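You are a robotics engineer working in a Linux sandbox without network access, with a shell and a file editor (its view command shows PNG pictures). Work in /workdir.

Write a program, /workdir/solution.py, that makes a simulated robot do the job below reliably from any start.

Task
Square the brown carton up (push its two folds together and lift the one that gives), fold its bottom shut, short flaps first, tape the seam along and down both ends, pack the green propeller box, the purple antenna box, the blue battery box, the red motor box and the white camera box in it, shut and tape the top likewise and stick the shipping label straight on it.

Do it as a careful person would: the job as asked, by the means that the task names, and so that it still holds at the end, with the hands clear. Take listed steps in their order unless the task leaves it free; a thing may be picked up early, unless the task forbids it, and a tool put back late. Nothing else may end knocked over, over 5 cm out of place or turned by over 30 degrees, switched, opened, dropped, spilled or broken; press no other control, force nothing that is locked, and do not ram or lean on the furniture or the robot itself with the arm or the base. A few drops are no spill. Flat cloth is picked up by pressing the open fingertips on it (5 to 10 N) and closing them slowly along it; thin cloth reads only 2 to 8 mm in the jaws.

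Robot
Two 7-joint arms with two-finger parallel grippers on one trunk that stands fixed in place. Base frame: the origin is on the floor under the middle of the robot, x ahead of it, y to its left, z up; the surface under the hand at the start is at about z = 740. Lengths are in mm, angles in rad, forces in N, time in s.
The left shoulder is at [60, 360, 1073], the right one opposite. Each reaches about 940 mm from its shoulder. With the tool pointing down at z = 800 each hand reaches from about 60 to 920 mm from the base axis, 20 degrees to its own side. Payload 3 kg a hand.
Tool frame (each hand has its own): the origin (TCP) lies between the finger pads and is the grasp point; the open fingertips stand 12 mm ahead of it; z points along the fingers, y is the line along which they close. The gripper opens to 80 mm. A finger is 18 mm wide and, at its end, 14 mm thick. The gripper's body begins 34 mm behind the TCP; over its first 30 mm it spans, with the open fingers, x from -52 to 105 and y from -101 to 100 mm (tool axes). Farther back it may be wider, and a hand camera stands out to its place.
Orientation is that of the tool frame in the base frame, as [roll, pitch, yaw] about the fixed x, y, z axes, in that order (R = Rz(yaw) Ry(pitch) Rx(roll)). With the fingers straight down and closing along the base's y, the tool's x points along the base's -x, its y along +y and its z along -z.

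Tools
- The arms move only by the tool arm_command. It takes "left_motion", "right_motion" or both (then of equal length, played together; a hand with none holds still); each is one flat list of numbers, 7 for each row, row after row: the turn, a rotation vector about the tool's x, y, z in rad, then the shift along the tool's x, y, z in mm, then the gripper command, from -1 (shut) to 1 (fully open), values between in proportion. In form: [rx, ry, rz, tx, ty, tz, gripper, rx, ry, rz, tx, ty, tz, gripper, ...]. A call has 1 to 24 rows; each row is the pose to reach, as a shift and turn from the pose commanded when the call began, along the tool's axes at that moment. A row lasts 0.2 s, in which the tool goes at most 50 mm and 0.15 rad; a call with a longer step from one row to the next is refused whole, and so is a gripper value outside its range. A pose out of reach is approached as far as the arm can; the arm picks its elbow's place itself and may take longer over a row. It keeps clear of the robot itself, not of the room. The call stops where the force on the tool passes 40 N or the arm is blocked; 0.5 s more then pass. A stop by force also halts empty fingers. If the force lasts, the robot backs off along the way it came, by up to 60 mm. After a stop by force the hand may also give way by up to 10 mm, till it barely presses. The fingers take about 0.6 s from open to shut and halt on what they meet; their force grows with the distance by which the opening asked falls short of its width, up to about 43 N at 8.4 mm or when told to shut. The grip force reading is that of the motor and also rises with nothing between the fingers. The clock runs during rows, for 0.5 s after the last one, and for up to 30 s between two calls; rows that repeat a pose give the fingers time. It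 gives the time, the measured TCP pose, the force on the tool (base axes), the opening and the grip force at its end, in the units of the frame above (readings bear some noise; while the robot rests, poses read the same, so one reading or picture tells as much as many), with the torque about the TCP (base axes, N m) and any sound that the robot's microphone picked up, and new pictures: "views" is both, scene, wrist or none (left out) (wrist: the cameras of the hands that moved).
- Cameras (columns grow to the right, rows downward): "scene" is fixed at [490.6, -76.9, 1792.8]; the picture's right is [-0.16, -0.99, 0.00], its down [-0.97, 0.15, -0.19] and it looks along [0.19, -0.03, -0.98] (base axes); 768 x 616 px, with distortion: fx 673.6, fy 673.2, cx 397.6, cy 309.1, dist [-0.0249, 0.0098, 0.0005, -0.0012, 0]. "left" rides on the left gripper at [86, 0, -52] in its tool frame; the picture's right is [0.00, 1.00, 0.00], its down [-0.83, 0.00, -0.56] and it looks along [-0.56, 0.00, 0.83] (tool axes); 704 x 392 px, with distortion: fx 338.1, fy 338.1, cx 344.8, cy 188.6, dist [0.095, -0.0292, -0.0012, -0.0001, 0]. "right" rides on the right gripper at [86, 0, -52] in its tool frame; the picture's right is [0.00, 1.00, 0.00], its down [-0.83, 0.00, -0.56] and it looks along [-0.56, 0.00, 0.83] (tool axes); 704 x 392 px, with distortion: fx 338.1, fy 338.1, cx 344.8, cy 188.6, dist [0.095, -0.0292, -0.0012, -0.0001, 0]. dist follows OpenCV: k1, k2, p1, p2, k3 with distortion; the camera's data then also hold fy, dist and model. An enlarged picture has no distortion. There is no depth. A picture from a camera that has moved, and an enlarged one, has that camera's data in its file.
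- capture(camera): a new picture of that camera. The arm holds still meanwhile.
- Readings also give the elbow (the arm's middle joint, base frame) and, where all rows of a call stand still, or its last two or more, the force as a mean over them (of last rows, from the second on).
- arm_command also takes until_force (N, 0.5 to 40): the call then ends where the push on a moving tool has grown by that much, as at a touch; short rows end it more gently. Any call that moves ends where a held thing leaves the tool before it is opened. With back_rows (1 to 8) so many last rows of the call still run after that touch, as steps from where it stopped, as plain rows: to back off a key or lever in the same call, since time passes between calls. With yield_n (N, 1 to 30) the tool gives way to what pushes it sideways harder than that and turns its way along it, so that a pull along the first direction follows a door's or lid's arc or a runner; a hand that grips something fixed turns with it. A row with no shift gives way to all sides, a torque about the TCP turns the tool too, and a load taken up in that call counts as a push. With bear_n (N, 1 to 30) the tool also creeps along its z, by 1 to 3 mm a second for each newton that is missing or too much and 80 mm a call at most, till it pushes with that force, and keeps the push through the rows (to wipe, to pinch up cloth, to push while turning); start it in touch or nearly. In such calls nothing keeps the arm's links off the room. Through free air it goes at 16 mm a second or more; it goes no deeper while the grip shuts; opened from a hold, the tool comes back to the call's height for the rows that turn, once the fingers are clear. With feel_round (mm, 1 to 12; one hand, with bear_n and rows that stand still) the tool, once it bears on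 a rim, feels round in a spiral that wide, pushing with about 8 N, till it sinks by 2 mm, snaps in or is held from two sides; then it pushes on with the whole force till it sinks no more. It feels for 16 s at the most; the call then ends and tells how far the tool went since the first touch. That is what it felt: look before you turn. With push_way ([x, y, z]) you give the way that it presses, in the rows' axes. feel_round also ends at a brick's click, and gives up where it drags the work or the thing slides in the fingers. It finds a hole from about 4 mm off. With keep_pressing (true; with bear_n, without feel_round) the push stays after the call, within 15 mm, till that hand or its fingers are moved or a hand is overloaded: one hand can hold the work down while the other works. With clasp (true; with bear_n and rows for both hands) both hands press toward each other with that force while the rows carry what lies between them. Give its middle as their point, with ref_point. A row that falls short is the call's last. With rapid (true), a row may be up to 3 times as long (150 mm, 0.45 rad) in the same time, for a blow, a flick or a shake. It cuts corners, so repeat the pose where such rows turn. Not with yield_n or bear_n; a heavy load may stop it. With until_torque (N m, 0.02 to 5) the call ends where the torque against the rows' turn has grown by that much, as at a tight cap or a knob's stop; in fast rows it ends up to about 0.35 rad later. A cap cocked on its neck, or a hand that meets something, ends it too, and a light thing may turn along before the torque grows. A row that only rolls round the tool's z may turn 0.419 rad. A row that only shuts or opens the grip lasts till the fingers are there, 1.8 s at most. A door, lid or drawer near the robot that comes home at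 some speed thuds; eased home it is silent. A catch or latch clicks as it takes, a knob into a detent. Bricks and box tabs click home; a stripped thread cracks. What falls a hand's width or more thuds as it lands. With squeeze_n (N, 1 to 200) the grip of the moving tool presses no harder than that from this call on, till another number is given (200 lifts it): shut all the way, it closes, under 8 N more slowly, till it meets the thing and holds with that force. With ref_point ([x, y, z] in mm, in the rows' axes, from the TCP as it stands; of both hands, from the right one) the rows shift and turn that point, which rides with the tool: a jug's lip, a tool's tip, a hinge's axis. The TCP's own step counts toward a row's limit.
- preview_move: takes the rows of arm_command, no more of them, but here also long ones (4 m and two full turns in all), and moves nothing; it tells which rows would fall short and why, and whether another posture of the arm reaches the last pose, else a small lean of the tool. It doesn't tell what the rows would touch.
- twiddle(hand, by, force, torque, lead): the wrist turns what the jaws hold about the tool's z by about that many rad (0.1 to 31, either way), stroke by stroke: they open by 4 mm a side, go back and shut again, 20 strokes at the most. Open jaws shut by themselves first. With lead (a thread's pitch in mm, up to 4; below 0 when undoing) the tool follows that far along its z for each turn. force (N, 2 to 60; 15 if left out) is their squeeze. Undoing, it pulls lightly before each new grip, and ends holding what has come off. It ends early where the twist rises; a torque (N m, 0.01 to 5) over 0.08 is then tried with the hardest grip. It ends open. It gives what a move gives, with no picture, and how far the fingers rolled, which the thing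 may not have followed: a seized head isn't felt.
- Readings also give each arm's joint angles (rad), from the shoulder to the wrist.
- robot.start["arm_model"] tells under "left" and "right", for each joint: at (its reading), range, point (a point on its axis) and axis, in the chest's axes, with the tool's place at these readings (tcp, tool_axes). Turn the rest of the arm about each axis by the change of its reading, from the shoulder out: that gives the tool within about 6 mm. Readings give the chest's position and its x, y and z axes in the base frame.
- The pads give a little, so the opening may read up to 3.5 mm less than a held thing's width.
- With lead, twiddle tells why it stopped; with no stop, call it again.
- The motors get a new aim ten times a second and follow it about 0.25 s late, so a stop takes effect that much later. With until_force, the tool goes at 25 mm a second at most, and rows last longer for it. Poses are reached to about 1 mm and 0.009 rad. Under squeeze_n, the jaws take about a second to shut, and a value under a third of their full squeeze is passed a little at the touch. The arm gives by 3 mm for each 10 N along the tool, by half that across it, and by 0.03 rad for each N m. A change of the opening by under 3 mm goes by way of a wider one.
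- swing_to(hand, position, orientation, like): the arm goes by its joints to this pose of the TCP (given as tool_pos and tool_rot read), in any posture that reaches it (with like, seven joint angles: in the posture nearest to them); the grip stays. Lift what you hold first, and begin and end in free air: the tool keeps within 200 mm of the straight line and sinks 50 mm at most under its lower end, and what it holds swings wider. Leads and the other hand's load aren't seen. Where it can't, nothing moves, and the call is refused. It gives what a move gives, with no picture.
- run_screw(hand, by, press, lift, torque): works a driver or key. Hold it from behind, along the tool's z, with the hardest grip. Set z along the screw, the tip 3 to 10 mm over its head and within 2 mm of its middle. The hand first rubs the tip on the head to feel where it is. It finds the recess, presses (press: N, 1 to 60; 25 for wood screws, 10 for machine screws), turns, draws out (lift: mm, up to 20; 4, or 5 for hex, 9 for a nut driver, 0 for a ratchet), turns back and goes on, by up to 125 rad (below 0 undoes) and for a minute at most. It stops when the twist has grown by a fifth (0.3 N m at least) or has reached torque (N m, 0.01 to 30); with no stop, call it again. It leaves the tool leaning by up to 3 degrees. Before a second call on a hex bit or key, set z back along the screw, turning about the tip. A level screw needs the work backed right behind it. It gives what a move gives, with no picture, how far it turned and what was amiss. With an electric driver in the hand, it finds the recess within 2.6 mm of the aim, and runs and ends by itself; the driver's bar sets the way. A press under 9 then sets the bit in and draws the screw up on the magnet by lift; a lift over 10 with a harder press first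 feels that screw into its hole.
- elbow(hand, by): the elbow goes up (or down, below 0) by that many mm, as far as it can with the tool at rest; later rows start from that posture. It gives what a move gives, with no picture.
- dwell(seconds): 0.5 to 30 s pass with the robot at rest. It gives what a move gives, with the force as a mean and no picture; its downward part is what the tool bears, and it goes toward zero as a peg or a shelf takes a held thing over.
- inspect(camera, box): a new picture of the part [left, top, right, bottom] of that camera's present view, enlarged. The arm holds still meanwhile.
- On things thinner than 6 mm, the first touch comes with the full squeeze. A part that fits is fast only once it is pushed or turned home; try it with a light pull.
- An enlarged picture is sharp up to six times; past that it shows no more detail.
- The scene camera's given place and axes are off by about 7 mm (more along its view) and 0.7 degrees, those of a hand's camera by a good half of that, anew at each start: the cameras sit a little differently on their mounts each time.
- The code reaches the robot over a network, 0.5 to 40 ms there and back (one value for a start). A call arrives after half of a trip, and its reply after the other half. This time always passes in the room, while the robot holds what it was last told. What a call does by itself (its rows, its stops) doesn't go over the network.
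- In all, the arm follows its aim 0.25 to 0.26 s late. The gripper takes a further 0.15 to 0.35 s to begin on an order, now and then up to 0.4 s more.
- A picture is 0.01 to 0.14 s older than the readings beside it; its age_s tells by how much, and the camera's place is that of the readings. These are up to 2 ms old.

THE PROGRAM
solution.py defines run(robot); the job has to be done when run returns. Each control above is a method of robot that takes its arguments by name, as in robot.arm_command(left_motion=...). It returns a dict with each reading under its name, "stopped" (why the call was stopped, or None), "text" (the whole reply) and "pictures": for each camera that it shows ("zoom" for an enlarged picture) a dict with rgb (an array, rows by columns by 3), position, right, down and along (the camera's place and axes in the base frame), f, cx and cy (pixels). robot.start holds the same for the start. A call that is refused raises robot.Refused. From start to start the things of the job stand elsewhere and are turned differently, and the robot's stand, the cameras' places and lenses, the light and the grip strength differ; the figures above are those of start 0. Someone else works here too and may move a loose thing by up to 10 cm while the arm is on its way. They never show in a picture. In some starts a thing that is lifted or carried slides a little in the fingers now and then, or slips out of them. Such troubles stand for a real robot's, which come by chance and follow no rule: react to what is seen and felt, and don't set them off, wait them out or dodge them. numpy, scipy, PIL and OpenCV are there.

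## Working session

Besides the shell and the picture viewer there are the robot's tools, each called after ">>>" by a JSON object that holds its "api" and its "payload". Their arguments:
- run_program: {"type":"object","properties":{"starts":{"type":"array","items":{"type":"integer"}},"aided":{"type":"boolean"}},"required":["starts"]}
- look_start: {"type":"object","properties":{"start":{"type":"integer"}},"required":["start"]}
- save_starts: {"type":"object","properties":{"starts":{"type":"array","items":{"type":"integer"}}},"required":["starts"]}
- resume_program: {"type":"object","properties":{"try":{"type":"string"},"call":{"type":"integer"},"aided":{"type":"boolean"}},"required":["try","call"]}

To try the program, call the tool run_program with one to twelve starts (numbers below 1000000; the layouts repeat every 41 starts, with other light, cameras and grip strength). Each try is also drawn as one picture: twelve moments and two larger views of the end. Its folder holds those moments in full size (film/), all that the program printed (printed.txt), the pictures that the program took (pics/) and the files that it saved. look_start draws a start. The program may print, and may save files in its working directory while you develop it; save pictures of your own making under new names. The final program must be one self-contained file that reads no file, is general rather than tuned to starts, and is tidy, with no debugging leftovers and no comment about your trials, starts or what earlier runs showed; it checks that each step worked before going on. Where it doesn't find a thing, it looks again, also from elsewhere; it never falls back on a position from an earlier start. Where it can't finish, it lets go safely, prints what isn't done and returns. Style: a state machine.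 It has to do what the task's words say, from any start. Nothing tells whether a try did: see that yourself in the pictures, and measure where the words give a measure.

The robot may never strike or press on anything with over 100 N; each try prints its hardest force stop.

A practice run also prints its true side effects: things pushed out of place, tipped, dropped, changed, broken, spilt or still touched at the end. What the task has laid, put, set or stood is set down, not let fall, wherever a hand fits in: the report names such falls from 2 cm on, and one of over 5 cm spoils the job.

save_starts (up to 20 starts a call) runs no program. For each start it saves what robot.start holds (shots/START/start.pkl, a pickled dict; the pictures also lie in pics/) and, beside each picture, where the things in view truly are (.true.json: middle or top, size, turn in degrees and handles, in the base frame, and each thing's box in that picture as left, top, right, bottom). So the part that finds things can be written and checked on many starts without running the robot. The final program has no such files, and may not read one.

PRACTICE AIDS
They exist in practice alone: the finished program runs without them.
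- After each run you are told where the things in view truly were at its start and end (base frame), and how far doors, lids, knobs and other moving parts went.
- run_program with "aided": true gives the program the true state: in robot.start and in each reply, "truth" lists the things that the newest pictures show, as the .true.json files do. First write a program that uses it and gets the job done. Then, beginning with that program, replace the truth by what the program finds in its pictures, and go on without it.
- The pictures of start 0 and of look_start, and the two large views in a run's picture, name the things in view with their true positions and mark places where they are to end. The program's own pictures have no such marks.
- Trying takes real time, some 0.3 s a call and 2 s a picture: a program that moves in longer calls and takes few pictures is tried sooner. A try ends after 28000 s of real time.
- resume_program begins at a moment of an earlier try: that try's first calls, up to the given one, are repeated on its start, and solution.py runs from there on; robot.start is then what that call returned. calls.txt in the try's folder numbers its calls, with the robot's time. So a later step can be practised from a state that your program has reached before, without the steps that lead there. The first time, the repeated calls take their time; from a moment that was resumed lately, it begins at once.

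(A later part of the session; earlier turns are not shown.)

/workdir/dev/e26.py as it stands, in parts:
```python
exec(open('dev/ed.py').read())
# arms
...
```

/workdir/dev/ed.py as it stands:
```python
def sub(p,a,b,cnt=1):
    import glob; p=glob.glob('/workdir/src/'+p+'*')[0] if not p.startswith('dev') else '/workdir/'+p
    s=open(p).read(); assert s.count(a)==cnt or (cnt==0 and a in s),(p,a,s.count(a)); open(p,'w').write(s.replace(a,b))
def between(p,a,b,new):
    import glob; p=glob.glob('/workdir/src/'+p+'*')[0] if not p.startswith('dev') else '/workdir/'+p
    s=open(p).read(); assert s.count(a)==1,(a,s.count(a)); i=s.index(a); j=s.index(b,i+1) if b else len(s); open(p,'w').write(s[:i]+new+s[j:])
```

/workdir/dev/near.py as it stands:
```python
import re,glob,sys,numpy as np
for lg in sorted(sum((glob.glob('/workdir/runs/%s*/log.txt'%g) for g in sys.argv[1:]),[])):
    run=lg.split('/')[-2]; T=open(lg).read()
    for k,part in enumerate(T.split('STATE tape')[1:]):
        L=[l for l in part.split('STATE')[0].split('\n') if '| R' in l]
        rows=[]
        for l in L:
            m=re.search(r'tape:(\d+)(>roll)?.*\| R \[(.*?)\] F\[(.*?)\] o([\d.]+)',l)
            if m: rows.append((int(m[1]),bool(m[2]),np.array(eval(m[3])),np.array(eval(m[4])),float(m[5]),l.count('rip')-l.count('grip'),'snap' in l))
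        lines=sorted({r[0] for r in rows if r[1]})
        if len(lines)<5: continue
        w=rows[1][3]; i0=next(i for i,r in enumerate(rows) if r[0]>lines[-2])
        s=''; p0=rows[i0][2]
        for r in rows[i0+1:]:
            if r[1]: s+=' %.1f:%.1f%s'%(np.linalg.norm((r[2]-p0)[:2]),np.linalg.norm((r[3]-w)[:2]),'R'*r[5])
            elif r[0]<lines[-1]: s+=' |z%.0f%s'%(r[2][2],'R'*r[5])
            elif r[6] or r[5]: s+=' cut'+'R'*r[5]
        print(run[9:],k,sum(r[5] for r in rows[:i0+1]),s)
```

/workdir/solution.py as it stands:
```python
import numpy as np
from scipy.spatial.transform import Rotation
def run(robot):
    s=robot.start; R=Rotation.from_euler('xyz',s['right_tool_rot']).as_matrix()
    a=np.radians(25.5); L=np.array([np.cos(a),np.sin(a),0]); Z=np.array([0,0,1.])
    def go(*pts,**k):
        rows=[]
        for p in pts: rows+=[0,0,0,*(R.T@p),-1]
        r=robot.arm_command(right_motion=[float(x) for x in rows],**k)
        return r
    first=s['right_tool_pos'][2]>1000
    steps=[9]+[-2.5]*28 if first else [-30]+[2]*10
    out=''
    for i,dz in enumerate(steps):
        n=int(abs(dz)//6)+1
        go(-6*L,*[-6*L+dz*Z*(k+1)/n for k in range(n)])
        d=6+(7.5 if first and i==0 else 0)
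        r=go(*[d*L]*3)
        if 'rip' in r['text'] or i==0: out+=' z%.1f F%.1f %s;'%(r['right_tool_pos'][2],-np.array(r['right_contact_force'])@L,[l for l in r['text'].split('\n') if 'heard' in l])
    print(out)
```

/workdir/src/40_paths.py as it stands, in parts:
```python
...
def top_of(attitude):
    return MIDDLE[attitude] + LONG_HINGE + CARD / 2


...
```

```bash
cd /workdir; grep -n -i "roll\|blade\|HANDLE" src/20_shapes.py src/10_geometry.py; grep -n "WALL_TAPE" src/*
```

```text
src/20_shapes.py:14:HANDLE = Block.spanning((-152, -25), (-28.6, -6.6), (-17, 17), 'red')
src/20_shapes.py:15:GUN_HULL = [HANDLE, Block.spanning((-50, 154), (-64, -15), (-29, 29)), Block.spanning((-18, 90), (-15, 62), (-29, 29))]
src/20_shapes.py:16:ROLL, ROLLER = np.array([36, 8, 0]), np.array([142, -51, 0])
src/20_shapes.py:17:ROLLER_RADIUS = 12.0
src/20_shapes.py:18:# The ways in which the gun can lie: the height of its origin, its slope and its roll. It may be on either side or on
src/20_shapes.py:20:Lie = namedtuple('Lie', 'height slope roll')
src/20_shapes.py:79:    return (TABLE + lie.height) * Z, rot(Y, -lie.slope) @ rot(X, lie.roll)
src/20_shapes.py:85:    hub = origin + axes @ ROLL
src/20_shapes.py:88:        """Those of some points or lines that lie above the roll's middle."""
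src/20_shapes.py:93:    lines = outline(plate) + outline(circle(*ROLLER[:2], 25, ROLLER_RADIUS, 10))
src/20_shapes.py:95:        lines += outline(circle(*ROLL[:2], 25, radius)) + outline(circle(*ROLL[:2], -25, radius))[1:9]
src/20_shapes.py:96:    spots = [('orange', upper([*circle(*ROLL[:2], 25, 46, 12), *circle(*ROLL[:2], -25, 46, 12)[1:6]]))]
src/20_shapes.py:97:    spots += [('red', upper(circle(*ROLL[:2], 25, 27, 12)))] * (lie.roll == 0)
src/20_shapes.py:98:    return Shape([HANDLE.carried(origin, axes)], upper(lines), spots, [b.carried(origin, axes) for b in GUN_HULL],
src/20_shapes.py:99:                 spacing=6, tops=[] if lie.roll % 180 else [hub + 28 * Z])
src/10_geometry.py:146:    return list(zip(corners, np.roll(corners, -1, 0)))
src/40_paths.py:16:WALL_TAPE = 50.0                        # how far down the end walls the tape goes
src/40_paths.py:345:    return [gun_pose(FAR_WALL + x, top_of(attitude) - WALL_TAPE, lean, y)
src/40_paths.py:367:        (FAR_WALL + 14, -WALL_TAPE, FAR_LEAN), (FAR_WALL + 14, 20, -10), (99, 24, 0),
src/40_paths.py:368:        (-FAR_WALL - 12, -12, NEAR_LEAN), (-FAR_WALL - 4, -WALL_TAPE, NEAR_LEAN))]
src/70_job.py:559:        arms.go('right', *[roller(FAR_WALL + 10, -WALL_TAPE, FAR_LEAN)] * 4)
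src/70_job.py:561:        slip = 3 - roll([(FAR_WALL, -WALL_TAPE, FAR_LEAN)], -lengthwise, 3.3, 1, 1)
src/70_job.py:562:        roll([(FAR_WALL, up, FAR_LEAN) for up in (-WALL_TAPE, -30, -11)], -lengthwise, 6, 1.2, 5.5 - slip)
src/70_job.py:582:        for hop in ((-11,), (-11, -30), (-30, -WALL_TAPE)):     # pushed down this wall, the roller would wedge
src/70_job.py:586:            arms.go('right', roller(wall + depth - FAR_WALL, -WALL_TAPE, CUTTING_LEAN),
src/70_job.py:590:        arms.go('right', roller(-FAR_WALL - 30, -WALL_TAPE, CUTTING_LEAN), step=6, loaded=True)
src/70_job.py:599:        aside = gun_pose(-FAR_WALL - 25, top_of(attitude) - WALL_TAPE, -20, -135).within(place)
```

View /workdir/runs/085_start272/film.png

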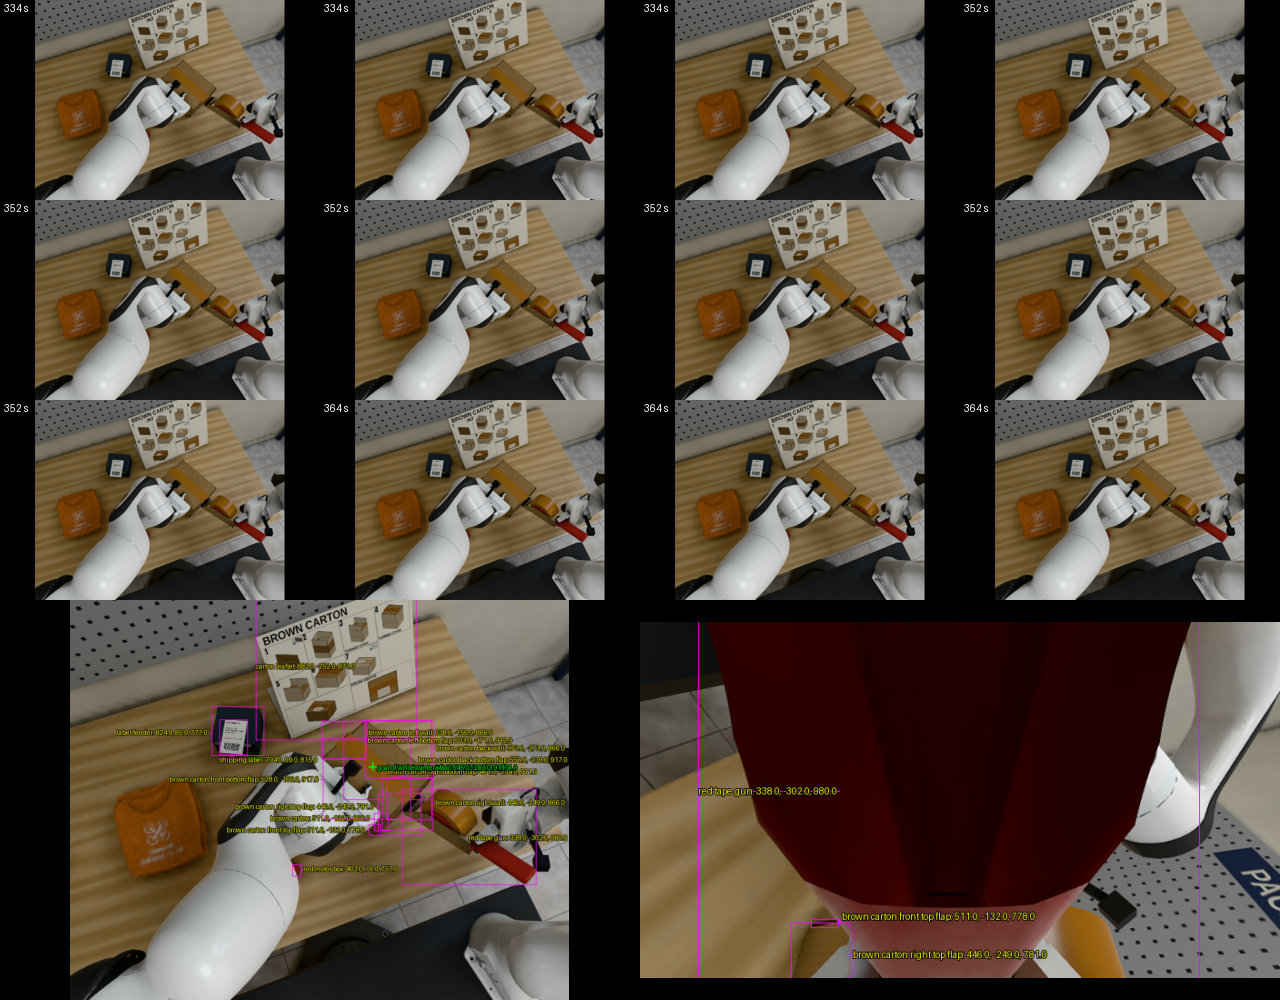

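```bash
cd /workdir; cp -r src dev/src_083; python - <<'EOF'
exec(open('dev/ed.py').read())
sub('40',"WALL_TAPE = 50.0                        # how far down the end walls the tape goes","FAR_DROP, NEAR_DROP = 50.0, 45.0        # how far down the end walls the roller goes")
sub('40',"top_of(attitude) - WALL_TAPE, lean, y)","top_of(attitude) - FAR_DROP, lean, y)")
sub('40',"(FAR_WALL + 14, -WALL_TAPE,","(FAR_WALL + 14, -FAR_DROP,")
sub('40',"(-FAR_WALL - 4, -WALL_TAPE,","(-FAR_WALL - 4, -NEAR_DROP,")
sub('70',"FAR_WALL + 10, -WALL_TAPE","FAR_WALL + 10, -FAR_DROP")
sub('70',"(FAR_WALL, -WALL_TAPE,","(FAR_WALL, -FAR_DROP,")
sub('70',"(-WALL_TAPE, -30, -11)","(-FAR_DROP, -30, -11)")
sub('70',"((-11,), (-11, -30), (-30, -WALL_TAPE)):","((-11,), (-11, -29), (-29, -NEAR_DROP)):")
sub('70',"-WALL_TAPE, CUTTING_LEAN","-NEAR_DROP, CUTTING_LEAN",2)
sub('70',"top_of(attitude) - WALL_TAPE, -20","top_of(attitude) - NEAR_DROP, -20")
EOF
grep -n WALL_TAPE src/*; python dev/build.py resume=083_start272:157 stop=flip:1
```

```text
2663 lines
```

>>> {"api": "resume_program", "payload": {"try": "083_start272", "call": 157}}

```text
start 272: the program ran to its end; ended at 376 s after 55 calls; force stops 0; side effects: none; picture: runs/086_start272/film.png
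truly, at the start (base frame, mm): brown carton middle [562.0, -200.0, 742.0], turned -103.0 degrees; green propeller box middle [597.0, 97.0, 752.0], turned -101.0 degrees; brown carton inside top [519.0, -190.0, 818.0], turned -103.0 degrees; purple antenna box middle [679.0, 179.0, 753.0], turned 105.0 degrees; blue battery box middle [623.0, -10.0, 756.0], turned -147.0 degrees; red motor box middle [476.0, 39.0, 757.0], turned 124.0 degrees; white camera box middle [474.0, 144.0, 756.0], turned -16.0 degrees; shipping label middle [794.0, 99.0, 815.0], turned -115.0 degrees; brown carton back wall middle [529.0, -346.0, 751.0], turned to 178.0 degrees (shut 90.0, open 0.0); brown carton back bottom flap middle [442.0, -326.0, 751.0], turned to 0.0 degrees (shut 90.0, open 0.0); brown carton back top flap middle [615.0, -366.0, 751.0], turned to 0.0 degrees (shut 90.0, open 0.0); brown carton left wall middle [569.0, -171.0, 748.0], turned to 2.0 degrees (shut 90.0, open 0.0); brown carton front bottom flap middle [476.0, -180.0, 742.0], turned to 0.0 degrees (shut 90.0, open 0.0); brown carton front top flap middle [649.0, -220.0, 742.0], turned to 0.0 degrees (shut 90.0, open 0.0); brown carton left bottom flap middle [486.0, -152.0, 748.0], turned to 0.0 degrees (shut 90.0, open 0.0); brown carton left top flap middle [652.0, -190.0, 748.0], turned to 0.0 degrees (shut 90.0, open 0.0)
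truly, at the end (base frame, mm): brown carton middle [512.0, -131.0, 866.0], turned -154.0 degrees; green propeller box middle [597.0, 97.0, 752.0], turned -101.0 degrees; brown carton inside top [546.0, -200.0, 911.0], turned -154.0 degrees; purple antenna box middle [358.0, 176.0, 753.0], turned 90.0 degrees; blue battery box middle [655.0, 0.0, 756.0], turned -90.0 degrees; red motor box middle [403.0, 76.0, 757.0], turned 135.0 degrees; white camera box middle [474.0, 144.0, 756.0], turned -16.0 degrees; shipping label middle [794.0, 99.0, 815.0], turned -115.0 degrees; brown carton left bottom flap middle [604.0, -169.0, 912.0], turned to 92.1 degrees (shut 90.0, open 0.0); brown carton right bottom flap middle [482.0, -233.0, 911.0], turned to 93.6 degrees (shut 90.0, open 0.0); brown carton front bottom flap middle [529.0, -165.0, 917.0], turned to 90.4 degrees (shut 90.0, open 0.0); brown carton right wall middle [447.0, -249.0, 866.0], turned to 87.4 degrees (shut 90.0, open 0.0); brown carton back bottom flap middle [557.0, -237.0, 917.0], turned to 90.0 degrees (shut 90.0, open 0.0); brown carton left wall middle [639.0, -154.0, 866.0], turned to 87.4 degrees (shut 90.0, open 0.0); brown carton back wall middle [574.0, -271.0, 866.0], turned to 92.6 degrees (shut 90.0, open 0.0); brown carton right top flap middle [447.0, -248.0, 782.0], turned to -0.0 degrees (shut 90.0, open 0.0)
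truly, parts that move: brown carton back wall turns from 90 (shut) to 0 (open) degrees: 178 at the start, 75.7 to 178 on the way, 92.6 at the end; brown carton back bottom flap turns from 90 (shut) to 0 (open) degrees: 0 at the start, 0 to 90.4 on the way, 90 at the end; brown carton back top flap turns from 90 (shut) to 0 (open) degrees: 0 at the start, -0.1 to 3.8 on the way, 2.7 at the end; brown carton left wall turns from 90 (shut) to 0 (open) degrees: 2 at the start, 2 to 104.3 on the way, 87.4 at the end; brown carton front bottom flap turns from 90 (shut) to 0 (open) degrees: 0 at the start, 0 to 90.4 on the way, 90.4 at the end; brown carton front top flap turns from 90 (shut) to 0 (open) degrees: 0 at the start, -0.8 to 1.1 on the way, 0.9 at the end; brown carton left bottom flap turns from 90 (shut) to 0 (open) degrees: 0 at the start, 0 to 172 on the way, 92.1 at the end; brown carton left top flap turns from 90 (shut) to 0 (open) degrees: 0 at the start, 0 to 0 on the way, 0 at the end
end t 376 calls 212
```

```bash
cd /workdir; export OMP_NUM_THREADS=1; python dev/near.py 086; python dev/tails.py /tmp/b.png 086; grep -a "STATE\|snap" runs/086_start272/log.txt | cut -c1-220; python dev/build.py
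```

```text
272 0 12  |z1012 9.9:3.4R 10.3:4.6 11.0:5.3 |z994 11.7:4.1R 12.8:6.0 |z979 12.4:3.8R 13.7:7.0 cut
086_start272 inv 63/59
STATE tape call 159 t 0
199 t350  tape:2356 | (l F[1.0, 1.0, 14.0]) | R [378.2, -280.9, 1049.9] F[0.6, 0.1, -4.6] o22.5 q[-0.15, -0.21, -0.17, 2.6, 0.92, 1.72, 0.09] TEXT heard: snap
STATE put_gun call 200 t 352
STATE check_tape call 207 t 366
2663 lines
```

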